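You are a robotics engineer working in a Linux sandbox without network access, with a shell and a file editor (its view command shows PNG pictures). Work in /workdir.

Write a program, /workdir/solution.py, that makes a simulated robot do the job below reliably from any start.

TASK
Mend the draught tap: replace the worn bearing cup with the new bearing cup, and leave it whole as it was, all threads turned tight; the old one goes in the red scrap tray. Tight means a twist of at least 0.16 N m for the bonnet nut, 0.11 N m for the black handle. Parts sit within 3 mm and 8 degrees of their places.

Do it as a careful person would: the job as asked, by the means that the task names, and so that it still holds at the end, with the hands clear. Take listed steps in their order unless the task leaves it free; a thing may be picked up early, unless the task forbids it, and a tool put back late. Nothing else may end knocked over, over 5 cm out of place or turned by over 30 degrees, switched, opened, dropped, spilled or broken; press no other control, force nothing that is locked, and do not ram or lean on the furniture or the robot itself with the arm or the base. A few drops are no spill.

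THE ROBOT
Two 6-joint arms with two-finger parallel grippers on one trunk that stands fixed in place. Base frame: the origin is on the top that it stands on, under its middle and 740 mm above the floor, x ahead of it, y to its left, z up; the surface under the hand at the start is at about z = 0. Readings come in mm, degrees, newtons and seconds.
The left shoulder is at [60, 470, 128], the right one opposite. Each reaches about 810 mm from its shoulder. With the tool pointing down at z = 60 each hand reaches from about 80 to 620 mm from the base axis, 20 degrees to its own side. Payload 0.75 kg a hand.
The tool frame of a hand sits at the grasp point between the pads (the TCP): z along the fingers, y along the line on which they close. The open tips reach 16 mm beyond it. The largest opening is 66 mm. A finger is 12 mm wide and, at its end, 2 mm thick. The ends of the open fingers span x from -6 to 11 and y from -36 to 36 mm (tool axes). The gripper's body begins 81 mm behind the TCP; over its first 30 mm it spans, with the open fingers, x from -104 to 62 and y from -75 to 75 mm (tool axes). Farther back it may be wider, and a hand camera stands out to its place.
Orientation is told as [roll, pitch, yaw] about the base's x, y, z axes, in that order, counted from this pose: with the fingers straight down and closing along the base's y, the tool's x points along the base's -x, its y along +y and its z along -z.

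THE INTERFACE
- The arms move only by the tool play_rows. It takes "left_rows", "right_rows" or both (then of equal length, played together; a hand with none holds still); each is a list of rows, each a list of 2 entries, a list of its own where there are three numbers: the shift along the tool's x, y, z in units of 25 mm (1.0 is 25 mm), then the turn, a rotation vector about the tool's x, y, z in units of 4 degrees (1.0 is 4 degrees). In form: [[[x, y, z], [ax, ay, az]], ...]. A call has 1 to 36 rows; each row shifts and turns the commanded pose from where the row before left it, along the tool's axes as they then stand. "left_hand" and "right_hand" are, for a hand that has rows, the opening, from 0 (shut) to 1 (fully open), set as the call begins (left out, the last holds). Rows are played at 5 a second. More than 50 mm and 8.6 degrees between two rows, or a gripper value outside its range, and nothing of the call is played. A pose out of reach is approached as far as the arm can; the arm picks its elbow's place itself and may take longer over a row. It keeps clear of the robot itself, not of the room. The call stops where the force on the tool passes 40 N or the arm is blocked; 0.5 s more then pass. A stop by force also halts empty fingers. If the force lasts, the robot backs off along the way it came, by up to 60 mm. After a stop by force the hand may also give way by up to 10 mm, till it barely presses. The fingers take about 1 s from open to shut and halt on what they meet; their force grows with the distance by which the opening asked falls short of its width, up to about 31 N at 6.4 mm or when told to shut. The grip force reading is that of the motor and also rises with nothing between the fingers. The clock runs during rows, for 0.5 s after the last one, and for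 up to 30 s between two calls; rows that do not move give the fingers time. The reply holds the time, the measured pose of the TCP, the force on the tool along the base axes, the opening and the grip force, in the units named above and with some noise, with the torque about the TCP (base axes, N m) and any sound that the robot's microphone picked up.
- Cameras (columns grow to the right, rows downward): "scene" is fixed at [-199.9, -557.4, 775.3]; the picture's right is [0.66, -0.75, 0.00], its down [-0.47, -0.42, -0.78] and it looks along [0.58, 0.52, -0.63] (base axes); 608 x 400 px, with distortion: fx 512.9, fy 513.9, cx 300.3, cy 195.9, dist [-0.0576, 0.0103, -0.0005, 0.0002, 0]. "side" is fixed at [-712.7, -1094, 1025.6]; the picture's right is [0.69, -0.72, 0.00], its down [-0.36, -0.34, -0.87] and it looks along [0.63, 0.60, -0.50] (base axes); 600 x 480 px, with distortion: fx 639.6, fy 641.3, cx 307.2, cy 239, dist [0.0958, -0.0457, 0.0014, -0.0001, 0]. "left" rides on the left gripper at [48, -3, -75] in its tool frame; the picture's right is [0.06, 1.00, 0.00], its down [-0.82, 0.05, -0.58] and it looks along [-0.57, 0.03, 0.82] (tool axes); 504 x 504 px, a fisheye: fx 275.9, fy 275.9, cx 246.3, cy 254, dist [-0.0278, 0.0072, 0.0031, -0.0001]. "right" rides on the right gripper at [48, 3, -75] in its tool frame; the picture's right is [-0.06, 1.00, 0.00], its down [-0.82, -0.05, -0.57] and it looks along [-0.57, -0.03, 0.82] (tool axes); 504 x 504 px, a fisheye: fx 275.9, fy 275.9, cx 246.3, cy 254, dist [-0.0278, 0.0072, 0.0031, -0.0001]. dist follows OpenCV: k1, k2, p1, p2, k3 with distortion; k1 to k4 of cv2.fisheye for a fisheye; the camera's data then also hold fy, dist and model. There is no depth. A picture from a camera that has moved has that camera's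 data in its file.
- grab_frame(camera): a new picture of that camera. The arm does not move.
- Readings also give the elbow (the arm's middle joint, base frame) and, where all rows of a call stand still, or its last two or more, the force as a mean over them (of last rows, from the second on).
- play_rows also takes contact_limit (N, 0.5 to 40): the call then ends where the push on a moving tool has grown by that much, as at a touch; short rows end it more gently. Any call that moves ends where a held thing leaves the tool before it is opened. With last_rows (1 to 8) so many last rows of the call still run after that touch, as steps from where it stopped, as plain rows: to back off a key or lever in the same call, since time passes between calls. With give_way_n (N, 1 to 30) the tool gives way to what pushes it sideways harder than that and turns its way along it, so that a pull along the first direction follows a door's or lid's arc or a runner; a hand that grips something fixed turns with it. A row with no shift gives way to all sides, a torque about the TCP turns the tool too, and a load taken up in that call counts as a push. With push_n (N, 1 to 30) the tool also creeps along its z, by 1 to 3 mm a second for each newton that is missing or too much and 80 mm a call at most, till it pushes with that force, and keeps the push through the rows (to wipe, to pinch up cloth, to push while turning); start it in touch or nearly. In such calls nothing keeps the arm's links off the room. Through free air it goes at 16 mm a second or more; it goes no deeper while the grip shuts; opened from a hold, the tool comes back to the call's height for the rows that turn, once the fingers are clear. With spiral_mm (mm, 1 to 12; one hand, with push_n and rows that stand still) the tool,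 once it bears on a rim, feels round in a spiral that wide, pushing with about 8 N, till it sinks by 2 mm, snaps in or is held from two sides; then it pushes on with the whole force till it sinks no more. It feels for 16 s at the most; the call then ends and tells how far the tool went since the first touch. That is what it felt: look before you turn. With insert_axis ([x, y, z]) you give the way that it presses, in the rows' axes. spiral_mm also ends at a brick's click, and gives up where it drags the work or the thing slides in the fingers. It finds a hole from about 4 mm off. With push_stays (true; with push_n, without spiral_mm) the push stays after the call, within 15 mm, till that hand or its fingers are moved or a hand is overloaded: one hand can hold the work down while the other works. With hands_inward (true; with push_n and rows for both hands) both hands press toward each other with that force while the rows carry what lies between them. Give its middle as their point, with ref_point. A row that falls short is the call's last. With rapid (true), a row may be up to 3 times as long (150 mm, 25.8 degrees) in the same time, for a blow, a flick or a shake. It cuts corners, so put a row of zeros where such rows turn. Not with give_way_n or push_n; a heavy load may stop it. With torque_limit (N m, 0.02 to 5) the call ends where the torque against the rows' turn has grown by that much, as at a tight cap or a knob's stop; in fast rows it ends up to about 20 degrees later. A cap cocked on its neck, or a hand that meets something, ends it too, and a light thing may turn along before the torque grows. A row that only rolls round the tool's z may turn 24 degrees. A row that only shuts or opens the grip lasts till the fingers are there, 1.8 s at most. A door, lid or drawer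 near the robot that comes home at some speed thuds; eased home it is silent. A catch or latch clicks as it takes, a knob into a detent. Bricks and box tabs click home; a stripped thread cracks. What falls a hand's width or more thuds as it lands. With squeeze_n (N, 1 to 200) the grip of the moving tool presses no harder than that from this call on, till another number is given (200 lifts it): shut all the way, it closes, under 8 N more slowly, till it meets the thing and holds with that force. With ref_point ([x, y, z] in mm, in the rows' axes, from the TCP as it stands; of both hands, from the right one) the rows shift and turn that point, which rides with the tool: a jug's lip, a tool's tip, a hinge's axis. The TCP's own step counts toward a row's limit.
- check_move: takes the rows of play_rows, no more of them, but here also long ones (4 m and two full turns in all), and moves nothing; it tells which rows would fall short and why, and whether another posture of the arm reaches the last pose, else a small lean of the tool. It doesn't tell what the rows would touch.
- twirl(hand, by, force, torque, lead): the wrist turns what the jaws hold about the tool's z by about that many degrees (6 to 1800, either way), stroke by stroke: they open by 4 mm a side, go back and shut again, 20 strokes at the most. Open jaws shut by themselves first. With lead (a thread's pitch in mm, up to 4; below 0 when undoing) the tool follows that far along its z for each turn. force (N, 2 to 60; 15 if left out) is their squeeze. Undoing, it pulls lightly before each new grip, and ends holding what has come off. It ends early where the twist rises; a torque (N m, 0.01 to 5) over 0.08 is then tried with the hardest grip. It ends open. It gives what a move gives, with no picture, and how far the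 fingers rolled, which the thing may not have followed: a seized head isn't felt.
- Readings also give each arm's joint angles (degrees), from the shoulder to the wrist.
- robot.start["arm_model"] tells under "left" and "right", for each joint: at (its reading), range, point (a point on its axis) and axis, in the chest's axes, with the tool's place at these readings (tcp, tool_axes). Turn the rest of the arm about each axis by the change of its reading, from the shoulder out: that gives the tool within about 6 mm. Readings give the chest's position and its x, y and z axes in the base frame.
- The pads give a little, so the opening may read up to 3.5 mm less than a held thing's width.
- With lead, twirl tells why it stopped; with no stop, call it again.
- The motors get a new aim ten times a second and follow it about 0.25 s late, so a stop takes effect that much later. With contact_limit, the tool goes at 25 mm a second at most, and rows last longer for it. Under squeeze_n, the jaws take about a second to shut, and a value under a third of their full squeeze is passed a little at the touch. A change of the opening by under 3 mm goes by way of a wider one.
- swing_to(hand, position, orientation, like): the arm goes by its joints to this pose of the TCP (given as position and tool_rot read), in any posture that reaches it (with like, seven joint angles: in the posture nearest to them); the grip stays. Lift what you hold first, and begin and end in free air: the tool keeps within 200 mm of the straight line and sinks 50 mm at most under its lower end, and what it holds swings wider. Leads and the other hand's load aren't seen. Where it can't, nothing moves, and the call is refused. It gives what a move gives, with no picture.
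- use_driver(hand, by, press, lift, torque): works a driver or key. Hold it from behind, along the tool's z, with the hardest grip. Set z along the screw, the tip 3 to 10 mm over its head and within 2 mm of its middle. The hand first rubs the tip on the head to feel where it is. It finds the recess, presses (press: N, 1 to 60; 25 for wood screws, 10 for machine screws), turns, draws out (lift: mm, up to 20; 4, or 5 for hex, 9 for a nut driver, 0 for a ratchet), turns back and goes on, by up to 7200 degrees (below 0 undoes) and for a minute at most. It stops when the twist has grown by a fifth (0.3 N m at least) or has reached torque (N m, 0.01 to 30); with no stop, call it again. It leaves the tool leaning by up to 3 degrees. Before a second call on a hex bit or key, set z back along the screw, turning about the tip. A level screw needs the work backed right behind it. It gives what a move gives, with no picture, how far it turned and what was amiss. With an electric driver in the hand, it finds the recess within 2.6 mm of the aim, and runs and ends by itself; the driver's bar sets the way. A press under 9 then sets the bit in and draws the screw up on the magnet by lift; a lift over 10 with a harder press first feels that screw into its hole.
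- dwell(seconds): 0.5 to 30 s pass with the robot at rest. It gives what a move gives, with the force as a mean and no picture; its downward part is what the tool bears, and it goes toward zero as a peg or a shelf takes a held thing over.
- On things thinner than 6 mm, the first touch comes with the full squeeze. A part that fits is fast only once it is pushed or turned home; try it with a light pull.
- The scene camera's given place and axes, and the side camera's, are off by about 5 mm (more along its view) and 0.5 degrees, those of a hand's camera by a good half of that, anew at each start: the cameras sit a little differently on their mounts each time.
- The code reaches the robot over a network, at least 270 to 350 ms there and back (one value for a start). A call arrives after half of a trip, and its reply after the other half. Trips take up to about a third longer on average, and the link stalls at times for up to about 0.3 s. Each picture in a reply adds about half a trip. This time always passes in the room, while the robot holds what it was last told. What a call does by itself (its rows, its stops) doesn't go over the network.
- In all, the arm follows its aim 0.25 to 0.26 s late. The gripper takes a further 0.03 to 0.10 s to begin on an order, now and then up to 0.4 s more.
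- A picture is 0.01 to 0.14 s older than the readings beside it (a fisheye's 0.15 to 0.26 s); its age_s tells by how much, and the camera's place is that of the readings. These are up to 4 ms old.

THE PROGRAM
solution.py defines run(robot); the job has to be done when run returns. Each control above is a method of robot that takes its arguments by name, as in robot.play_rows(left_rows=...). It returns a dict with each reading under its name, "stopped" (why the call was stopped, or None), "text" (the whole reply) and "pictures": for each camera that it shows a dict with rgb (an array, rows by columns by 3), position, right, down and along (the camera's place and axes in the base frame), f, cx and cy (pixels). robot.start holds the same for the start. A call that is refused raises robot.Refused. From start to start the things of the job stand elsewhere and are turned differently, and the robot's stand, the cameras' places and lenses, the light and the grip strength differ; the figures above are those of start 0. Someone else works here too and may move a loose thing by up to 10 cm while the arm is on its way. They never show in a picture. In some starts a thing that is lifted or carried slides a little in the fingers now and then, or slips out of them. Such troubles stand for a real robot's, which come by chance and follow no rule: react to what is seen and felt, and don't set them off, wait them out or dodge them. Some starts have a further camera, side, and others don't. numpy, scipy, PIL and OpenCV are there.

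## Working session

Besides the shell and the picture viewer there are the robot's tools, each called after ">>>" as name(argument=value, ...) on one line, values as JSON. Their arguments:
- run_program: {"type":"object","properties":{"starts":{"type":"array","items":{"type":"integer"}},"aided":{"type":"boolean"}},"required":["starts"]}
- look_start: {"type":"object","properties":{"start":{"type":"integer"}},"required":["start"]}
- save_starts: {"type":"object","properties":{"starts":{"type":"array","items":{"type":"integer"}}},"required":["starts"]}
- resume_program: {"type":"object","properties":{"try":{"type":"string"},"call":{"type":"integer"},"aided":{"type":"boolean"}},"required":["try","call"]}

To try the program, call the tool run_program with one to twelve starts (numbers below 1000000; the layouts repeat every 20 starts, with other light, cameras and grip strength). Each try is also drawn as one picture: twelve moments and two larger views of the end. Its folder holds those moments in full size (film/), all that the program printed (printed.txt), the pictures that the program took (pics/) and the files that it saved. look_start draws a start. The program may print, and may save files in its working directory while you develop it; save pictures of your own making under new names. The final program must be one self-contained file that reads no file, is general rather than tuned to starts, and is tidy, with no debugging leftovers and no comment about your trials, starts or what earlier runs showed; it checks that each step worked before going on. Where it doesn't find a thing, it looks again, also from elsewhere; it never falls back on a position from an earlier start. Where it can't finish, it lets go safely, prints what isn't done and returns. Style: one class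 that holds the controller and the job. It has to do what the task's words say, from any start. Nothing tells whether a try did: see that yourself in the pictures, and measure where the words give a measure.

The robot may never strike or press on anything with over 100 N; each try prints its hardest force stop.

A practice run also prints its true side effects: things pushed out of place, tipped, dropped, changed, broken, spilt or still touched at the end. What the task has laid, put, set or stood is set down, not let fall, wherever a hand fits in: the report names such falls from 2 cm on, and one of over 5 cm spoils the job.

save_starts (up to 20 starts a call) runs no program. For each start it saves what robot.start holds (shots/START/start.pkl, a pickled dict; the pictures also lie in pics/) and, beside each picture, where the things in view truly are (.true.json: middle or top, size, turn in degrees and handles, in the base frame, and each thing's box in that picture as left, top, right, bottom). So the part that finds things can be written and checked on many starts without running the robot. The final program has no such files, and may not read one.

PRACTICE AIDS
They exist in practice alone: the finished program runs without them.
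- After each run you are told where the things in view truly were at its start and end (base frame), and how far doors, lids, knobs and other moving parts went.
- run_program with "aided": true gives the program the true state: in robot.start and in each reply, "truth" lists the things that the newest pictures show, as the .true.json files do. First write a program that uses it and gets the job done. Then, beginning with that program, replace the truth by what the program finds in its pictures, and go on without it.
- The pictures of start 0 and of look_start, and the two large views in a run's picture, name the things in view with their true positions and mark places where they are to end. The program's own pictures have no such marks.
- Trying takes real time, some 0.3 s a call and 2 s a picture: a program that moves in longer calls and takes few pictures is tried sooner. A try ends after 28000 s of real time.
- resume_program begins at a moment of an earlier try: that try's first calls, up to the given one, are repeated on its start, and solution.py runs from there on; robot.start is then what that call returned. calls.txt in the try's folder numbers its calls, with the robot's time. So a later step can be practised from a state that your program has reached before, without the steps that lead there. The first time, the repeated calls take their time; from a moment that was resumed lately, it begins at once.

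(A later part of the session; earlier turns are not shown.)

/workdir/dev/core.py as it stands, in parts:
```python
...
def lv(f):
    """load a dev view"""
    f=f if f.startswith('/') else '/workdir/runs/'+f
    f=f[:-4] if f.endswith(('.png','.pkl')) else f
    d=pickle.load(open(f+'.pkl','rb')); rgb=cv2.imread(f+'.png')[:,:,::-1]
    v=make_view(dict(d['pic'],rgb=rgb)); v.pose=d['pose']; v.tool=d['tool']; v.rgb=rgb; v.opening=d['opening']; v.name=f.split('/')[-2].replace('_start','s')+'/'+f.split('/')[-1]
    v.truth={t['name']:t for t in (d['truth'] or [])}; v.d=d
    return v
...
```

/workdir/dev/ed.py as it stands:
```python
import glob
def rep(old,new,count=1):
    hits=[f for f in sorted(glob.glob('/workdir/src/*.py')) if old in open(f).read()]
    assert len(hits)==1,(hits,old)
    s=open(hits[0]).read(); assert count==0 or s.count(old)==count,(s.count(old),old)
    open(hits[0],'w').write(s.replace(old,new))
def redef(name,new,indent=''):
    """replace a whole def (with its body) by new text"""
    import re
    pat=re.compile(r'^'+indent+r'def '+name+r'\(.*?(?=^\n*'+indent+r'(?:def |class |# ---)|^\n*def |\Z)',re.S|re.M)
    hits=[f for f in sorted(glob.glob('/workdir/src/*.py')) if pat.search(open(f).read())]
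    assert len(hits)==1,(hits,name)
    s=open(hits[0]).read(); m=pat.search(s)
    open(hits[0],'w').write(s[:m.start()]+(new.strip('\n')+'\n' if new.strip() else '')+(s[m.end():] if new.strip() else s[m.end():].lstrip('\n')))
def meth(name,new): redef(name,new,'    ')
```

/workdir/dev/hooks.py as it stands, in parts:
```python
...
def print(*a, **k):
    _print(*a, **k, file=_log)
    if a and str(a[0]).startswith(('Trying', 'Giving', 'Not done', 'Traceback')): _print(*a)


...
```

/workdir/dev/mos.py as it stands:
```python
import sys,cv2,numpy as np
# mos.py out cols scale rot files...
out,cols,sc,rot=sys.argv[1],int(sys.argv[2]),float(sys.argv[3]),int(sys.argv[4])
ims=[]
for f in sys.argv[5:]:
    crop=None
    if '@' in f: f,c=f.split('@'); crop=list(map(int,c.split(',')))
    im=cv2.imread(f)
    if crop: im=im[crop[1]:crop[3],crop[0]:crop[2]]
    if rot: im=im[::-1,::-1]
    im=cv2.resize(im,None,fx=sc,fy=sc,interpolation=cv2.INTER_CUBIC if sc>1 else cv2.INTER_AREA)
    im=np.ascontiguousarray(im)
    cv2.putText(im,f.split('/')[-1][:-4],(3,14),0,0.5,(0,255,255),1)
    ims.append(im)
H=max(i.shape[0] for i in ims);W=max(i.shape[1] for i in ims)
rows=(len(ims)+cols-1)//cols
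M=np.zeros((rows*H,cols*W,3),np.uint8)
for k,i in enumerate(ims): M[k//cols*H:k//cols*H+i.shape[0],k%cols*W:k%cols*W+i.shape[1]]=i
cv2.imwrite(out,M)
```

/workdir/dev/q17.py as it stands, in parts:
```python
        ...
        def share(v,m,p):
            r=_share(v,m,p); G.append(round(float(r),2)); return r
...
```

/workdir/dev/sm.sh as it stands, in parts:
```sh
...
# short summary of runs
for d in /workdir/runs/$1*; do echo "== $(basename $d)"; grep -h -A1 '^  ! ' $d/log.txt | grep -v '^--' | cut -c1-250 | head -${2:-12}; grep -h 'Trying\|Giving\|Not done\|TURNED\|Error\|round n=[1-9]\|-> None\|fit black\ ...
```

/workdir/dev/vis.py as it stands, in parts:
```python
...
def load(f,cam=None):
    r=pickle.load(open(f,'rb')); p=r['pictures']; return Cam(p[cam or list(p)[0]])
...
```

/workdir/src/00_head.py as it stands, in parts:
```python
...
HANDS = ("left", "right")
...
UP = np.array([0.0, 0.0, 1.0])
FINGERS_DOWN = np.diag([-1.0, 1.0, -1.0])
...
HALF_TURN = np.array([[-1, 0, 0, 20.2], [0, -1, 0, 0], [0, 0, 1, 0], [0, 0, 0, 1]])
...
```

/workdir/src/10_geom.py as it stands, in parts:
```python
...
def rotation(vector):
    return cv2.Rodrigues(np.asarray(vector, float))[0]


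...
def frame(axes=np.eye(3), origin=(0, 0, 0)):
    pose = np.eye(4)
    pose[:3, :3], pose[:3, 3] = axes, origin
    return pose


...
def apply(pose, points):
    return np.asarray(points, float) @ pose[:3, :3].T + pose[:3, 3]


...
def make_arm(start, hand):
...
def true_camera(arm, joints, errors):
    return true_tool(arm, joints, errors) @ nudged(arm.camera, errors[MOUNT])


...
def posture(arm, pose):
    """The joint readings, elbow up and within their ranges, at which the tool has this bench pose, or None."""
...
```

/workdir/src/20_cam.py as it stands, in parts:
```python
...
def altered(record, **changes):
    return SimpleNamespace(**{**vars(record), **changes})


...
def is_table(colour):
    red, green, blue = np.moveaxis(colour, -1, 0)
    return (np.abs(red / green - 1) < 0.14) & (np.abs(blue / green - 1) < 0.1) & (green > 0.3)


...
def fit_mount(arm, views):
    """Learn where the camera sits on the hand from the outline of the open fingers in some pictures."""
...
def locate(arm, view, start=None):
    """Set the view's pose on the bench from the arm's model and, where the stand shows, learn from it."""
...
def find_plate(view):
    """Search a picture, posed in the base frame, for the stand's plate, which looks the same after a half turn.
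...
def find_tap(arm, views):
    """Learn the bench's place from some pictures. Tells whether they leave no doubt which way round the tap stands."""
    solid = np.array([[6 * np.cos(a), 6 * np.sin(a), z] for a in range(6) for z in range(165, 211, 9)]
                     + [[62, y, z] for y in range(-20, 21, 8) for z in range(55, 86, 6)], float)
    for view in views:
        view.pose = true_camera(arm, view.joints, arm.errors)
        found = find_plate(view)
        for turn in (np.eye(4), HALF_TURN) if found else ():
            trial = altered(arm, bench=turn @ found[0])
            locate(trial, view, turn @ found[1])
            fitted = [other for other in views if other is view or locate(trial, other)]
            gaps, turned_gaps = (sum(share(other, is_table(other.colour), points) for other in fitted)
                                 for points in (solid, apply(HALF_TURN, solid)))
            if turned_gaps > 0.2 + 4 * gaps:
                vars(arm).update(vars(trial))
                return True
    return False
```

```bash
cd /workdir; for s in 30 20 38 34; do echo == $s; grep -h -B5 -A8 'Trying again' runs/026_start$s/log.txt | sed 's/  */ /g; s/\[ /[/g' | cut -c1-330 | grep -v 'fit lever\|stroke' | head -42; done; python3 dev/mos.py dev/a.png 5 0.55 1 runs/026_start27/v0*.png runs/026_start28/v00[3-9]*.png
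```

```text
== 30
 ! [127 t=291.2] {} stopped in row 14 (left hand): the held thing left the tool; the commanded pose is now the measured one
 at [-25.1 -19.5 121.4] open 0.0 ff 22.5 F [-0.7, -1.0, 0.7] T [0.08, 0.07, 0.04] {'name': 'bonnet nut', 'centre': [345.0, 70.0, 113.0], 'size': [34.0, 34.0, 31.0], 'yaw': 77.0, 'tilt': 0, 'foot_top_z': [98.0, 129.0]}
Trying again: the bonnet nut left the fingers.
recover [127 t=291] bonnet nut
 lower n=5 [0. 0. 117.] miss [-0. 0.2 0.2 0.3 0.2 0. ] droop [-1.9 -1.2 2.1] drag [-1.8 1.1 -6. ] lean 0.0
strip [139 t=320] bonnet nut
 take_off [139 t=320] bonnet nut
 lower n=4 [0. 0. 117.] miss [0. -0. -0.1 0.8 0.4 0.2] droop [-1.7 -0.5 1.4] drag [-0. 1.5 -7.2] lean 0.0
 grip bonnet nut open 33.6 force 28.5 hold [-0.8 0. 20.7] crept [-0.2 1. -3.1]
== 20
 ! [129 t=300.6] {} stopped in row 14 (left hand): the held thing left the tool; the commanded pose is now the measured one
 at [-23.8 -18.7 119.6] open 0.0 ff 25.7 F [1.9, -2.9, 2.1] T [0.02, 0.06, 0.09] {'name': 'bonnet nut', 'centre': [345.0, 70.0, 113.0], 'size': [34.0, 34.0, 31.0], 'yaw': 102.0, 'tilt': 0, 'foot_top_z': [98.0, 129.0]}
Trying again: the bonnet nut left the fingers.
recover [129 t=301] bonnet nut
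 lower n=7 [0. 0. 117.] miss [0.1 -0.2 -0. 0.5 1. 0.6] droop [-1.6 -0.4 1. ] drag [1.4 1.8 -6.8] lean 0.0
strip [143 t=338] bonnet nut
 take_off [143 t=338] bonnet nut
 lower n=4 [0. 0. 117.] miss [-0.1 0.1 -0. -1. -1.4 -0. ] droop [-1. -1.3 3.1] drag [-3.1 0.1 -8.3] lean 0.0
 grip bonnet nut open 33.3 force 32.7 hold [-0.5 0. 21.8] crept [-1.4 -0.9 -2.2]
== 38
 put_aside [56 t=137] left
 held black handle sup 0.82 exp [-0.2 0. 49.9] fit [-0.5 0.1 52.7] tilt 0.4 true [-1.2 -1.2 52.8] tilt 1
 set_down [59 t=147] left [-125. 115. 0.] -60
 ! [63 t=162.5] {} stopped in row 6 (left hand): the force on the tool passed its limit at 45 N (the readings are from after the stop); the commanded pose is now the measured one
 at [-122. 110.7 87.4] open 23.2 ff 32.3 F [-0.2, -0.8, 1.5] T [-0.05, -0.1, 0.05] {'name': 'black handle', 'centre': [223.0, 180.0, 38.0], 'size': [26.0, 26.0, 75.0], 'yaw': -47.0, 'tilt': 2, 'foot_top_z': [0.0, 76.0]}
Trying again: the left arm was stopped: stopped in row 6 (left hand): the force on the tool passed its limit at 45 N (the readings are from after the stop); the commanded pose is now the measured one.
recover [63 t=162] black handle
 put_aside [64 t=164] left
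 held black handle sup 0.36 exp [-0.5 0.1 52.7] fit [-1. -0.1 52.4] tilt -0.5 true [-12.1 0. 88.6] tilt 9
 set_down [66 t=166] left [-125. 115. 0.] -60
 ! [67 t=168.3] {} stopped in row 4 (left hand): the force on the tool passed its limit at 43 N (the readings are from after the stop); the commanded pose is now the measured one
 at [-126.3 110.4 88.3] open 22.5 ff 32.2 F [-0.5, 1.1, 0.6] T [-0.02, -0.05, 0.05] {'name': 'black handle', 'centre': [219.0, 180.0, 38.0], 'size': [26.0, 26.0, 75.0], 'yaw': -48.0, 'tilt': 2, 'foot_top_z': [0.0, 76.0]}
Trying again: the left arm was stopped: stopped in row 4 (left hand): the force on the tool passed its limit at 43 N (the readings are from after the stop); the commanded pose is now the measured one.
recover [67 t=168] black handle
 put_aside [68 t=170] left
Trying again: the black handle left the fingers.
recover [69 t=171] black handle
strip [81 t=198] black handle
 pick_up [81 t=198] black handle
 close_in [95 t=227] black handle [-125.8 112.1 0. ] None
 find black handle near [-125.8 112.1 0. ] -> [-127. 112.7 0.1] true [-127. 112. 0.]
 lower n=5 [-127. 112.7 50.1] miss [0.4 0.1 0.1 0.2 0.3 -1.3] droop [0.1 -0.7 0.6] drag [-1.1 2.8 -4.2] lean 0.0
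 find black handle near [-127. 112.7 0.1] -> [-127.1 112.8 -0.5] true [-127. 112. 0.]
 grip black handle open 20.9 force 32.6 hold [0.3 -0. 50.9] crept [0.5 0.7 -0.8]
== 34
 lower n=4 [-138.9 168. 22.7] miss [0.1 0. -0.1 -0.5 -0.1 0. ] droop [-1. 1.3 -0.3] drag [-2.4 3.2 -4. ] lean 3.3
 feel n=5 [-139.5 170.1 7. ] -> [-139.8 170.2 1.2] F [-0.1, 2.9, 10.8]
 find friction washer near [-139.8 170.2 0. ] -> [-140.2 169.1 0.2] true [-140. 168. 0.]
scrap [163 t=354] worn bearing cup
 take_off [163 t=354] worn bearing cup
Trying again: the left hand does not come to its place.
recover [176 t=380] worn bearing cup
 lower n=5 [0. -2. 121.5] miss [0.3 0.3 0. 0.4 -0.2 -0.6] droop [0.8 2.1 2.6] drag [0.2 2.1 -7. ] lean 0.0
scrap [188 t=403] worn bearing cup
 take_off [188 t=403] worn bearing cup
 lower n=4 [0. -2. 121.5] miss [0.1 0.1 -0.2 -1.6 -0.1 -1.5] droop [0.1 1.5 4. ] drag [-1.3 0.2 -8.5] lean 0.0
 grip worn bearing cup open 16.8 force 33.1 hold [1.7 0. 23.8] crept [-1.4 0.2 -4.2]
 held worn bearing cup sup 0.82 exp [1.7 0. 23.8] fit [2.4 0.1 24.5] tilt -0.2 true [3.2 0.6 24.9] tilt 4
 set_down [198 t=425] left [-117.5 -172. 4. ] -75
```

View /workdir/dev/a.png

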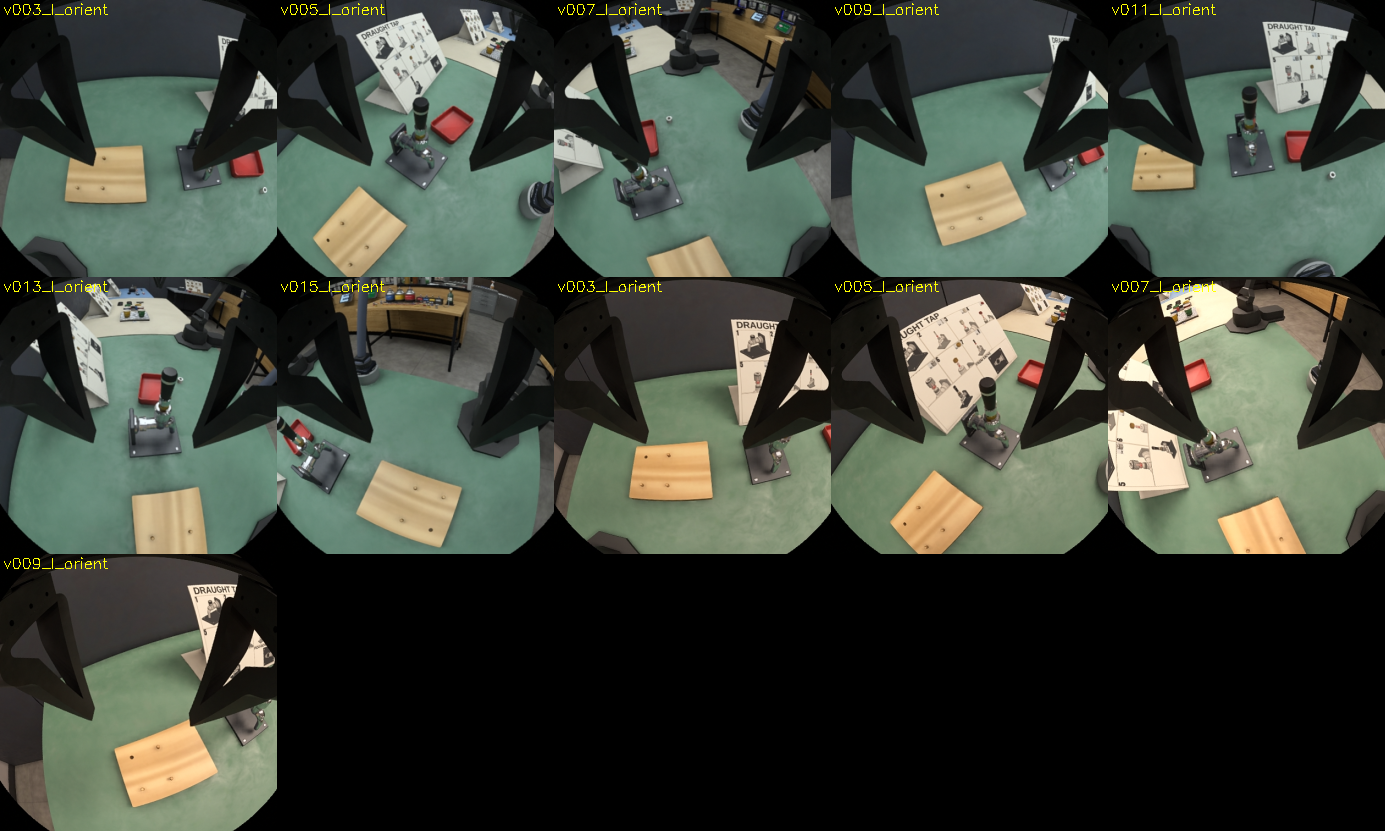

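```bash
cd /workdir; cat dev/q17.py; sed 's/  */ /g; s/\[ /[/g' runs/026_start30/trace.txt | awk '$1>=116 && $1<=129' | cut -c1-220;  sed 's/  */ /g; s/\[ /[/g' runs/026_start34/trace.txt | awk '$1>=164 && $1<=177' | cut -c1-130; sed 's/  */ /g; s/\[ /[/g' runs/026_start38/trace.txt | awk '$1>=56 && $1<=70' | cut -c1-150
```

```text
from core import *
import sys,time
_share=share
for d in sorted(glob.glob('/workdir/runs/'+sys.argv[1])):
    S=int(d.split('start')[-1]); st=pickle.load(open(f'/workdir/shots/{S%20}/start.pkl','rb'))
    for h in HANDS:
        V=[lv(f) for f in sorted(glob.glob(d+f'/v*_{h[0]}_orient.pkl'))]
        arm=make_arm(st,h)
        for v in V: v.joints=v.d['joints']
        G=[]
        def share(v,m,p):
            r=_share(v,m,p); G.append(round(float(r),2)); return r
        t=time.time(); m=fit_mount(arm,V); ok=find_tap(arm,V); B=base_pose(arm,arm.errors)
        print(d[-12:],h,len(V),m,ok,B[:3,3],round(np.degrees(np.arctan2(B[1,0],B[0,0]))),G,round(time.time()-t,1))
116 take_off/regrip l n=1 tool [-1.6 0.9 115.1] aim-read [0.7 -0.9 0.3] rot [-0.1 -0.3 -0.4] op 33.2 F [-1.1, 1.1, -0.6] q [54.6 28.6 70.7 -0.1 81.2 -164.4]
117 strip/take_off l n=14 tool [-1.1 1.1 116.1] aim-read [0.2 -1.1 0.6] rot [-0.1 -0.3 0.7] op 33.2 F [-0.7, 1.7, 0.2] q [54.5 28.6 70.4 -0.1 81.4 164.5]
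118 take_off/regrip l n=1 tool [-1.5 0.8 116.2] aim-read [0.6 -0.8 0.5] rot [-0.1 -0.4 0.3] op 55.0 F [-1.2, 1.5, -1.0] q [54.5 28.6 70.4 -0. 81.5 164.9]
119 take_off/regrip l n=14 tool [-1. 0.9 116.2] aim-read [0.1 -0.9 0.5] rot [-0.1 -0.2 -0.7] op 55.0 F [1.8, -2.9, 1.2] q [54.6 28.5 70.5 -0.2 81.3 -163.9]
120 take_off/regrip l n=1 tool [-1.4 0.4 116.2] aim-read [0.5 -0.4 0.5] rot [-0.1 -0.2 -0.3] op 33.3 F [1.6, -1.9, 1.8] q [54.6 28.6 70.4 -0.2 81.3 -164.3]
121 strip/take_off l n=14 tool [-0.8 0.5 118.5] aim-read [-0.1 -0.5 -0.4] rot [-0.1 -0.2 0.7] op 33.3 F [1.4, -1.9, 0.3] q [54.6 28.6 70. -0.2 81.7 164.7]
122 strip/take_off l n=3 tool [-2.4 2.5 122.1] aim-read [1.5 -2.5 8. ] rot [-0.8 -0.6 0.2] op 33.3 F [-0.5, 1.0, -1.7] q [54.6 28.5 69.4 -0.2 83.2 165.2]
123 strip/take_off l n=3 tool [-0.3 -0.3 119.4] aim-read [-0.6 0.3 -1.3] rot [0.1 -0. 0.2] op 33.3 F [2.0, -1.6, 0.3] q [54.6 28.6 69.8 -0.2 81.7 165.2]
124 take_off/regrip l n=1 tool [-1.5 0.3 117.4] aim-read [0.6 -0.3 0.7] rot [0.1 -0.2 0.2] op 55.4 F [1.1, -2.8, 0.7] q [54.6 28.5 70.3 -0.1 81.4 165.2]
125 take_off/regrip l n=14 tool [-2. 1.2 117.4] aim-read [1.1 -1.2 0.7] rot [-0.2 -0.3 -0.9] op 55.4 F [-0.9, 1.5, -1.9] q [54.6 28.5 70.4 -0.2 81.7 -163.9]
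126 take_off/regrip l n=1 tool [-2.2 1.1 117.4] aim-read [1.3 -1.1 0.7] rot [-0.2 -0.5 -0.3] op 33.5 F [-1.0, 1.7, 0.7] q [54.6 28.5 70.3 -0. 81.8 -164.5]
127 strip/take_off l n=14 tool [-25.1 -19.5 121.4] aim-read [24.1 19.6 -1.9] rot [1.5 -0.6 33.1] op 0.0 F [-0.7, -1.0, 0.7] q [57.6 28.6 69.5 1.2 81.4 135. ]
128 recover l n=1 tool [-25.5 -20.5 121.4] aim-read [0.4 1. 0. ] rot [0.3 0. 0.5] op 20.0 F [-0.3, -1.6, -0.3] q [57.7 28.5 69.6 1.4 81.1 134.5]
129 recover/rise l n=1 tool [-25.1 -21.8 120.6] aim-read [0.3 1.4 7.3] rot [-0.5 -0.5 0.5] op 20.0 F [4.2, -6.1, -0.1] q [57.7 28.5 69.7 1.5 80.6 134.1]
164 reach_round/travel l n=19 tool [-2. -4.2 176.8] aim-read [0.9 5.4 7.9] rot [-0.7 -0.3 0.1] op 47.0 F [5.4, -9.6, 1.9] q [55.7 
166 lower_to/settle_at l n=18 tool [-1.4 -2.7 137.7] aim-read [0.3 2. 3.5] rot [-0.4 -0.1 0.3] op 47.0 F [-0.2, -0.8, 0.5] q [55.6
167 lower_to/settle_at l n=16 tool [0.5 -3.2 142. ] aim-read [-0.2 3.1 3. ] rot [-0.5 -0.1 0.3] op 47.0 F [1.7, -3.4, 1.6] q [55.4
168 reach_round/lower_to l n=4 tool [-2.7 0.7 124.5] aim-read [0.1 3.6 5.9] rot [-0.4 -0.3 0.4] op 47.0 F [4.4, -6.5, 1.8] q [55.4
169 reach_round/lower_to l n=1 tool [-2.3 0.5 124.6] aim-read [1.9 1.6 3.9] rot [-0.6 -0.4 0.3] op 47.0 F [-1.0, 1.1, -0.4] q [55.
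170 reach_round/lower_to l n=1 tool [-1.6 -0.9 124.8] aim-read [3. 1. 0.2] rot [-0.5 -0.3 0.3] op 47.0 F [-3.6, 6.3, -0.6] q [55.4
171 reach_round/lower_to l n=1 tool [-0.2 -2.9 124.6] aim-read [2.8 2.1 -1.6] rot [-0. -0. 0.3] op 47.0 F [-3.0, 4.1, -0.3] q [55.
172 reach_round/lower_to l n=1 tool [1.1 -3.8 124.6] aim-read [1.7 3.7 -3.3] rot [0.3 0.2 0.3] op 47.0 F [-1.1, 1.2, 1.5] q [55.4 
173 reach_round/lower_to l n=1 tool [1.1 -3.7 123.1] aim-read [0.9 5.1 -3.6] rot [0.5 0.3 0.3] op 47.0 F [0.6, -1.5, 2.1] q [55.4 
174 reach_round/lower_to l n=1 tool [-0.4 -1.8 119.5] aim-read [1.5 4.5 -1. ] rot [0.1 0.1 0.2] op 47.0 F [2.1, -4.0, 1.0] q [55.4
175 reach_round/lower_to l n=1 tool [-0.4 -1. 119.2] aim-read [1.8 3.5 0.5] rot [0. -0. 0.2] op 47.0 F [-0.5, 1.4, 0.1] q [55.3 30
176 reach_round/lower_to l n=1 tool [-0.5 -0.4 119.1] aim-read [2.2 2. 2. ] rot [-0.2 -0.2 0.2] op 47.0 F [-2.2, 2.6, -0.6] q [55.
177 recover l n=1 tool [-0.3 -0.4 119.1] aim-read [2. 2. 2.] rot [-0.2 -0.1 0.2] op 65.9 F [-1.2, 1.8, -0.3] q [55.3 30.2 67.7 -3.
56 take_off/rise l n=2 tool [-2.2 3.2 221. ] aim-read [0.7 -0.9 -0.8] rot [-0.2 -0.3 -0. ] op 21.2 F [-5.8, 6.9, -5.6] q [54.4 27.5 51.9 0.5 100.4 164
57 put_aside/travel l n=36 tool [-125.1 119.2 115.5] aim-read [-0.1 -3.7 -3.3] rot [0.1 0.1 -0.1] op 21.2 F [-1.4, 2.9, -0.5] q [60.5 -2.7 115. 0.3 67
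58 put_aside/travel l n=1 tool [-125.1 119. 114.3] aim-read [-0.1 -3.5 -2.1] rot [0.1 0.1 -0.1] op 21.2 F [-0.9, 2.9, 0.1] q [60.5 -2.5 115.1 0.3 67. 
60 lower_to/settle_at l n=17 tool [-123.5 114.6 87.1] aim-read [-2.4 1.1 -5.1] rot [0.7 0.5 -0. ] op 23.6 F [-0.6, 1.0, 1.6] q [60.9 -0.1 118. -0.2 60
61 lower_to/settle_at l n=16 tool [-122.9 113.2 87.1] aim-read [-5.2 3.2 -12.5] rot [1.7 1.4 -0. ] op 23.1 F [-0.1, 2.1, 14.6] q [61. -0.1 118. -0.2 6
62 lower_to/settle_at l n=16 tool [-122. 111.6 87. ] aim-read [-8.9 6.9 -19.8] rot [3.1 1.9 -0.2] op 23.1 F [-0.7, 2.2, 26.0] q [60.7 0.1 117.8 0.3 59
63 lower_to/settle_at l n=16 tool [-122. 110.7 87.4] aim-read [-12.6 11.4 -27.6] rot [4.5 2.9 -0.4] op 23.2 F [-0.2, -0.8, 1.5] q [60.9 -0. 117.8 0.1 
64 recover/rise l n=2 tool [-125.6 116.3 87.7] aim-read [-5.4 1.3 -4.7] rot [1. 0.7 -0.2] op 23.0 F [1.5, 0.2, 7.5] q [60.9 -0.1 117.9 0.2 61.6 3.1]
65 put_aside/travel l n=2 tool [-135.1 127.2 91. ] aim-read [0.4 -4.9 2. ] rot [-0.9 -0.3 -0. ] op 22.5 F [-1.1, 2.4, -2.0] q [61.4 -0.2 117.3 0.3 66.
67 lower_to/settle_at l n=17 tool [-126.3 110.4 88.3] aim-read [-8.3 11.7 -28.5] rot [3.6 2.1 0. ] op 22.5 F [-0.5, 1.1, 0.6] q [61.4 0.2 117.3 0.4 61
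68 recover/rise l n=2 tool [-129.3 115. 88.6] aim-read [-6. 2.4 -5.7] rot [1.2 1. -0.4] op 22.4 F [1.9, 0.8, 9.4] q [61.5 0.2 117.3 0.4 62.6 3.4]
69 put_aside/travel l n=2 tool [-134.4 122.6 92.6] aim-read [-0.3 -0.3 0.4] rot [0.2 0.1 -0.2] op 0.0 F [-0.4, 1.2, -0.5] q [61.5 -0.2 117. 0.5 65.8 3
70 recover l n=1 tool [-134.4 122.6 92.6] aim-read [-0.3 -0.3 0.4] rot [0.2 0.1 -0.2] op 20.0 F [-0.3, -0.7, -0.7] q [61.5 -0.2 117. 0.5 65.8 3.4]
```

```bash
cd /workdir/dev; sed -i 's/for v in V: v.joints/if not V: continue\n        for v in V: v.joints/' q17.py; python3 q17.py '02[46]_start*' | cut -c1-250
```

```text
/024_start13 left 3 True True [-349.45  -18.68   -0.88] 0 [] 1.0
/024_start13 right 3 True True [-352.14  -14.3    -1.08] 0 [] 1.3
s/024_start2 left 3 True True [-354.58  -63.68   -0.07] 0 [] 1.0
s/024_start2 right 3 True True [-350.93  -78.54   -1.7 ] 2 [] 1.3
s/024_start3 left 3 True True [-342.88   28.25   -1.09] 0 [] 1.3
s/024_start3 right 3 True True [-342.78   39.99    0.24] 0 [] 1.2
s/024_start4 left 3 True True [-347.39  -66.68    0.17] 0 [] 0.9
s/024_start4 right 3 True True [-341.65  -72.21   -1.12] 1 [] 1.1
/026_start20 left 3 True True [-346.01  -68.02    1.04] 0 [] 0.9
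/026_start20 right 3 True True [-342.78  -80.26    1.72] 0 [] 1.5
/026_start27 left 7 True False [0. 0. 0.] 0 [] 15.8
/026_start28 left 7 True False [0. 0. 0.] 0 [] 8.8
/026_start29 left 3 True True [-254.81   25.16   -0.55] 0 [] 1.3
/026_start29 right 3 True True [-241.86   44.81    0.79] -1 [] 1.4
/026_start30 left 3 True True [-354.59  -60.3     1.22] -1 [] 1.0
/026_start30 right 3 True True [-336.49  -55.75   -1.73] -1 [] 1.2
/026_start34 left 3 True True [-346.98  -66.5    -0.89] 0 [] 1.9
/026_start34 right 3 True True [-344.13  -61.75   -2.43] -1 [] 1.7
/026_start36 left 6 True True [-347.32  -68.93   -0.31] 0 [] 1.9
/026_start36 right 3 True True [-336.84  -74.59    0.45] -1 [] 1.7
/026_start37 left 3 True True [-346.62  -56.63    1.11] -1 [] 1.2
/026_start37 right 3 True True [-346.02  -74.5    -0.54] 2 [] 1.4
/026_start38 left 3 True True [-353.79  -60.57   -0.28] -1 [] 1.0
/026_start38 right 3 True True [-341.09  -69.65   -0.2 ] 0 [] 1.4
/026_start39 left 3 True True [-345.83  -62.87    0.44] 0 [] 1.1
/026_start39 right 3 True True [-348.8   -71.45   -1.87] 1 [] 1.3
```

```bash
cd /workdir/dev; cat > r2.py <<'E'
import core,sys,time
from core import *
solid = np.array([[6 * np.cos(a), 6 * np.sin(a), z] for a in range(6) for z in range(165, 211, 9)]
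                     + [[62, y, z] for y in range(-20, 21, 8) for z in range(55, 86, 6)], float)
for d in sys.argv[1:]:
    d='/workdir/runs/'+d
    S=int(d.split('start')[-1]); st=pickle.load(open(f'/workdir/shots/{S%20}/start.pkl','rb'))
    V=[lv(f) for f in sorted(glob.glob(d+f'/v*_l_orient.pkl'))]
    arm=make_arm(st,'left')
    for v in V: v.joints=v.d['joints']
    print(fit_mount(arm,V))
    for view in V:
        view.pose = true_camera(arm, view.joints, arm.errors)
        found = find_plate(view)
        print(view.name, found and found[0][:3,3])
        for turn in (np.eye(4), HALF_TURN) if found else ():
            trial = altered(arm, bench=turn @ found[0])
            f=locate(trial, view, turn @ found[1])
            fitted = [other for other in V if other is view or locate(trial, other)]
            print('   ',f and f.support,[(o.name[-13:-9],[round(float(share(o, is_table(o.colour), p)),2) for p in (solid, apply(HALF_TURN, solid))]) for o in fitted])
E
python3 r2.py 026_start27 026_start28 026_start36
```

```text
True
026s27/v003_l_orient [-334.95  -77.      0.  ]
    44 [('v003', [0.02, 0.05]), ('v005', [0.09, 0.31]), ('v007', [0.03, 0.15]), ('v009', [0.0, 0.01]), ('v011', [0.2, 0.2]), ('v013', [0.0, 0.56]), ('v015', [0.0, 0.2])]
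    42 [('v003', [0.04, 0.01]), ('v005', [0.33, 0.08]), ('v007', [0.19, 0.02]), ('v009', [0.02, 0.0]), ('v011', [0.2, 0.19]), ('v013', [0.56, 0.0]), ('v015', [0.18, 0.0])]
026s27/v005_l_orient [-337.03  -79.17    0.  ]
    47 [('v003', [0.01, 0.05]), ('v005', [0.09, 0.31]), ('v007', [0.03, 0.15]), ('v009', [0.0, 0.01]), ('v011', [0.2, 0.2]), ('v013', [0.0, 0.56]), ('v015', [0.0, 0.2])]
    45 [('v003', [0.04, 0.01]), ('v005', [0.34, 0.08]), ('v007', [0.19, 0.02]), ('v009', [0.02, 0.0]), ('v011', [0.2, 0.19]), ('v013', [0.56, 0.0]), ('v015', [0.18, 0.0])]
026s27/v007_l_orient [360.68  50.6    0.  ]
    44 [('v003', [0.04, 0.01]), ('v005', [0.31, 0.09]), ('v007', [0.19, 0.02]), ('v009', [0.02, 0.0]), ('v011', [0.2, 0.19]), ('v013', [0.56, 0.0]), ('v015', [0.19, 0.0])]
    46 [('v003', [0.01, 0.05]), ('v005', [0.09, 0.31]), ('v007', [0.03, 0.17]), ('v009', [0.0, 0.01]), ('v011', [0.2, 0.2]), ('v013', [0.0, 0.56]), ('v015', [0.0, 0.2])]
026s27/v009_l_orient None
026s27/v011_l_orient [-338.7   -77.15    0.  ]
    58 [('v003', [0.02, 0.05]), ('v005', [0.08, 0.32]), ('v007', [0.04, 0.15]), ('v009', [0.0, 0.01]), ('v011', [0.2, 0.19]), ('v013', [0.0, 0.56]), ('v015', [0.0, 0.19])]
    55 [('v003', [0.04, 0.01]), ('v005', [0.32, 0.08]), ('v007', [0.2, 0.02]), ('v009', [0.02, 0.0]), ('v011', [0.2, 0.2]), ('v013', [0.56, 0.0]), ('v015', [0.19, 0.0])]
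026s27/v013_l_orient [-347.1   -67.75    0.  ]
    47 [('v003', [0.01, 0.05]), ('v005', [0.09, 0.32]), ('v007', [0.03, 0.16]), ('v009', [0.0, 0.01]), ('v011', [0.2, 0.2]), ('v013', [0.01, 0.56]), ('v015', [0.0, 0.2])]
    45 [('v003', [0.04, 0.01]), ('v005', [0.32, 0.08]), ('v007', [0.18, 0.03]), ('v009', [0.02, 0.0]), ('v011', [0.2, 0.19]), ('v013', [0.56, 0.01]), ('v015', [0.18, 0.0])]
026s27/v015_l_orient [-333.69  -81.69    0.  ]
    46 [('v003', [0.02, 0.05]), ('v005', [0.08, 0.32]), ('v007', [0.04, 0.15]), ('v009', [0.0, 0.01]), ('v011', [0.2, 0.2]), ('v013', [0.0, 0.56]), ('v015', [0.0, 0.19])]
    44 [('v003', [0.06, 0.01]), ('v005', [0.33, 0.08]), ('v007', [0.16, 0.03]), ('v009', [0.02, 0.0]), ('v011', [0.2, 0.19]), ('v013', [0.56, 0.0]), ('v015', [0.18, 0.0])]
True
026s28/v003_l_orient None
026s28/v005_l_orient [307.91  42.81  -0.  ]
    43 [('v003', [0.19, 0.0]), ('v005', [0.17, 0.14]), ('v007', [0.04, 0.06]), ('v009', [0.01, 0.0]), ('v011', [0.16, 0.25]), ('v013', [0.96, 0.01]), ('v015', [0.0, 0.0])]
    45 [('v003', [0.0, 0.19]), ('v005', [0.12, 0.16]), ('v007', [0.05, 0.06]), ('v009', [0.0, 0.0]), ('v011', [0.24, 0.18]), ('v013', [0.01, 0.96]), ('v015', [0.0, 0.0])]
026s28/v007_l_orient [-284.55  -60.25    0.  ]
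    50 [('v003', [0.0, 0.19]), ('v005', [0.09, 0.18]), ('v007', [0.05, 0.05]), ('v009', [0.0, 0.01]), ('v011', [0.23, 0.18]), ('v013', [0.0, 0.96]), ('v015', [0.0, 0.0])]
    44 [('v003', [0.19, 0.0]), ('v005', [0.17, 0.1]), ('v007', [0.01, 0.22]), ('v009', [0.01, 0.0]), ('v011', [0.18, 0.24]), ('v013', [0.96, 0.01]), ('v015', [0.0, 0.0])]
026s28/v009_l_orient None
026s28/v011_l_orient [-286.8  -65.8    0. ]
    57 [('v003', [0.0, 0.14]), ('v005', [0.08, 0.17]), ('v007', [0.05, 0.09]), ('v009', [0.0, 0.01]), ('v011', [0.24, 0.18]), ('v013', [0.01, 0.96]), ('v015', [0.0, 0.0])]
    55 [('v003', [0.13, 0.0]), ('v005', [0.17, 0.07]), ('v007', [0.09, 0.06]), ('v009', [0.01, 0.0]), ('v011', [0.16, 0.25]), ('v013', [0.96, 0.01]), ('v015', [0.0, 0.0])]
026s28/v013_l_orient None
026s28/v015_l_orient None
True
026s36/v003_l_orient [-350.24  -75.68    0.  ]
    41 [('v003', [0.01, 0.0]), ('v005', [0.06, 0.31]), ('v007', [0.02, 0.08]), ('v009', [0.0, 0.0]), ('v011', [0.21, 0.13]), ('v013', [0.0, 1.0])]
    39 [('v003', [0.0, 0.01]), ('v005', [0.3, 0.05]), ('v007', [0.1, 0.03]), ('v009', [0.0, 0.0]), ('v011', [0.14, 0.19]), ('v013', [1.0, 0.0])]
026s36/v005_l_orient [-350.34  -70.89    0.  ]
    47 [('v003', [0.02, 0.0]), ('v005', [0.05, 0.31]), ('v007', [0.02, 0.08]), ('v009', [0.0, 0.0]), ('v011', [0.21, 0.13]), ('v013', [0.0, 1.0])]
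    44 [('v003', [0.0, 0.01]), ('v005', [0.31, 0.06]), ('v007', [0.1, 0.02]), ('v009', [0.0, 0.0]), ('v011', [0.14, 0.19]), ('v013', [1.0, 0.0])]
026s36/v007_l_orient [-350.78  -72.89    0.  ]
    48 [('v003', [0.01, 0.0]), ('v005', [0.05, 0.3]), ('v007', [0.04, 0.08]), ('v009', [0.0, 0.0]), ('v011', [0.21, 0.13]), ('v013', [0.0, 1.0])]
    45 [('v003', [0.0, 0.01]), ('v005', [0.29, 0.05]), ('v007', [0.11, 0.04]), ('v009', [0.0, 0.0]), ('v011', [0.14, 0.19]), ('v013', [1.0, 0.0])]
026s36/v009_l_orient None
026s36/v011_l_orient [-348.96  -75.91    0.  ]
    50 [('v003', [0.01, 0.0]), ('v005', [0.05, 0.31]), ('v007', [0.03, 0.07]), ('v009', [0.0, 0.0]), ('v011', [0.2, 0.13]), ('v013', [0.0, 1.0])]
    48 [('v003', [0.0, 0.01]), ('v005', [0.29, 0.04]), ('v007', [0.11, 0.03]), ('v009', [0.0, 0.0]), ('v011', [0.14, 0.2]), ('v013', [1.0, 0.0])]
026s36/v013_l_orient [-350.8   -43.65    0.  ]
    44 [('v003', [0.01, 0.0]), ('v005', [0.05, 0.31]), ('v007', [0.01, 0.07]), ('v009', [0.0, 0.0]), ('v011', [0.21, 0.12]), ('v013', [0.0, 1.0])]
    45 [('v003', [0.0, 0.01]), ('v005', [0.31, 0.04]), ('v007', [0.09, 0.03]), ('v009', [0.0, 0.0]), ('v011', [0.13, 0.21]), ('v013', [0.96, 0.01])]
```

```bash
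cd /workdir/dev; python3 - <<'E'
from ed import *
rep("if turned_gaps > 0.2 + 4 * gaps:","if turned_gaps > gaps + 0.3:")
E
python3 q17.py '02[1-6]_start*' | cut -c1-250 | awk '{print $1,$2,$3,$4,$5,$(NF-2)}' | tr '\n' ';'
```

```text
s/021_start0 left 3 True True 2;s/021_start0 right 3 True True -1;s/021_start5 left 3 True True 1;s/021_start5 right 3 True True 2;s/022_start1 left 3 True True 0;s/022_start1 right 3 True True -2;/022_start11 left 3 True True 0;/022_start11 right 3 True True 0;/023_start12 left 3 True True 3;/023_start12 right 3 True True -1;/023_start13 left 3 True True 0;/023_start13 right 3 True True 0;/023_start15 left 3 True True 2;/023_start15 right 3 True True 1;s/023_start6 left 3 True True -1;s/023_start6 right 3 True True -3;/024_start13 left 3 True True 0;/024_start13 right 3 True True 0;s/024_start2 left 3 True True 0;s/024_start2 right 3 True True 2;s/024_start3 left 3 True True 0;s/024_start3 right 3 True True 0;s/024_start4 left 3 True True 0;s/024_start4 right 3 True True 1;/025_start11 left 3 True True 0;/025_start11 right 3 True True 2;/025_start13 left 3 True True 0;/025_start13 right 3 True True 0;/026_start20 left 3 True True 0;/026_start20 right 3 True True 0;/026_start27 left 7 True True 0;/026_start28 left 7 True True -2;/026_start29 left 3 True True 0;/026_start29 right 3 True True -1;/026_start30 left 3 True True -1;/026_start30 right 3 True True -1;/026_start34 left 3 True True 1;/026_start34 right 3 True True -1;/026_start36 left 6 True True 0;/026_start36 right 3 True True -1;/026_start37 left 3 True True -1;/026_start37 right 3 True True 2;/026_start38 left 3 True True -1;/026_start38 right 3 True True 0;/026_start39 left 3 True True 0;/026_start39 right 3 True True 1;
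```

```bash
cd /workdir/dev; python3 - <<'E'
from core import *
st=pickle.load(open('/workdir/shots/0/start.pkl','rb'))
for h in HANDS:
    a=make_arm(st,h); print(np.degrees(a.limits).T, a.axes, a.points)
a=make_arm(st,'left')
def leaning(m,yaw,tilt): return frame(rotation(UP*np.radians(yaw))@rotation([0,np.radians(tilt),0])@FINGERS_DOWN,m)@frame(origin=[-3,0,-11])
for span in (250,300,350,400,450,500):
    m=np.array([60,470,10.])+span*np.array([np.cos(-1),np.sin(-1),0])
    for yaw in (-57,-12,33):
        print(span,yaw,[None if (j:=posture(a,leaning(m,yaw,t))) is None else np.round(np.degrees(j)).tolist() for t in (40,-40)])
E
```

```text
[[-175. -104.    2. -175. -105. -175.]
 [ 175.   70.  178.  175.  126.  175.]] [[ 0.    0.   -1.  ]
 [ 0.76  0.65  0.  ]
 [ 0.76  0.65  0.  ]
 [-0.64  0.73 -0.24]
 [ 0.76  0.65 -0.  ]
 [ 0.01 -0.01  1.  ]] [[ 60.1 469.9  80. ]
 [ 60.1 469.9 128. ]
 [102.5 420.9 427. ]
 [229.5 273.9 474.6]
 [293.  200.5 498.4]
 [291.6 202.  393.7]]
[[-175. -104.    2. -175. -105. -175.]
 [ 175.   70.  178.  175.  126.  175.]] [[ 0.    0.    1.  ]
 [-0.87  0.49  0.  ]
 [-0.87  0.49  0.  ]
 [ 0.45  0.81  0.39]
 [-0.87  0.49  0.  ]
 [-0.01 -0.02 -1.  ]] [[  60.1 -470.1   80. ]
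 [  60.1 -470.1  128. ]
 [ 143.8 -320.4  381.3]
 [ 233.8 -159.3  458.4]
 [ 278.8  -78.7  497. ]
 [ 277.5  -80.8  392.3]]
250 -57 [[57.0, 23.0, 111.0, 0.0, 86.0, 0.0], [58.0, -18.0, 167.0, 3.0, -9.0, -2.0]]
250 -12 [[42.0, 20.0, 118.0, 19.0, 79.0, 20.0], [89.0, -5.0, 155.0, -68.0, 42.0, 133.0]]
250 33 [[28.0, 10.0, 135.0, 39.0, 64.0, 35.0], [85.0, 9.0, 135.0, -39.0, 64.0, 144.0]]
300 -57 [[57.0, 30.0, 98.0, 0.0, 91.0, 0.0], [58.0, -8.0, 158.0, 2.0, -10.0, -2.0]]
300 -12 [[43.0, 26.0, 106.0, 20.0, 84.0, 23.0], [82.0, 1.0, 146.0, -70.0, 40.0, 129.0]]
300 33 [[33.0, 16.0, 125.0, 40.0, 65.0, 40.0], [81.0, 15.0, 125.0, -40.0, 65.0, 140.0]]
350 -57 [[57.0, 38.0, 83.0, 0.0, 98.0, 0.0], [57.0, -0.0, 148.0, 2.0, -8.0, -2.0]]
350 -12 [[45.0, 33.0, 93.0, 20.0, 89.0, 26.0], [78.0, 8.0, 137.0, -69.0, 39.0, 123.0]]
350 33 [[36.0, 22.0, 114.0, 41.0, 67.0, 45.0], [78.0, 21.0, 114.0, -40.0, 68.0, 135.0]]
400 -57 [[57.0, 48.0, 65.0, 0.0, 107.0, 0.0], [57.0, 7.0, 138.0, 3.0, -5.0, -3.0]]
400 -12 [[46.0, 41.0, 77.0, 21.0, 96.0, 30.0], [74.0, 14.0, 127.0, -66.0, 39.0, 116.0]]
400 33 [[38.0, 28.0, 102.0, 40.0, 70.0, 50.0], [76.0, 28.0, 102.0, -40.0, 70.0, 130.0]]
450 -57 [[57.0, 61.0, 38.0, 0.0, 120.0, 0.0], [57.0, 13.0, 127.0, 18.0, -1.0, -18.0]]
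450 -12 [[47.0, 52.0, 58.0, 22.0, 104.0, 34.0], [72.0, 20.0, 116.0, -61.0, 39.0, 108.0]]
450 33 [[40.0, 35.0, 89.0, 40.0, 74.0, 55.0], [74.0, 35.0, 89.0, -40.0, 74.0, 124.0]]
500 -57 [None, [57.0, 20.0, 116.0, -4.0, 4.0, 4.0]]
500 -12 [None, [70.0, 27.0, 104.0, -56.0, 41.0, 100.0]]
500 33 [[42.0, 44.0, 73.0, 39.0, 79.0, 61.0], [72.0, 43.0, 73.0, -39.0, 79.0, 118.0]]
```

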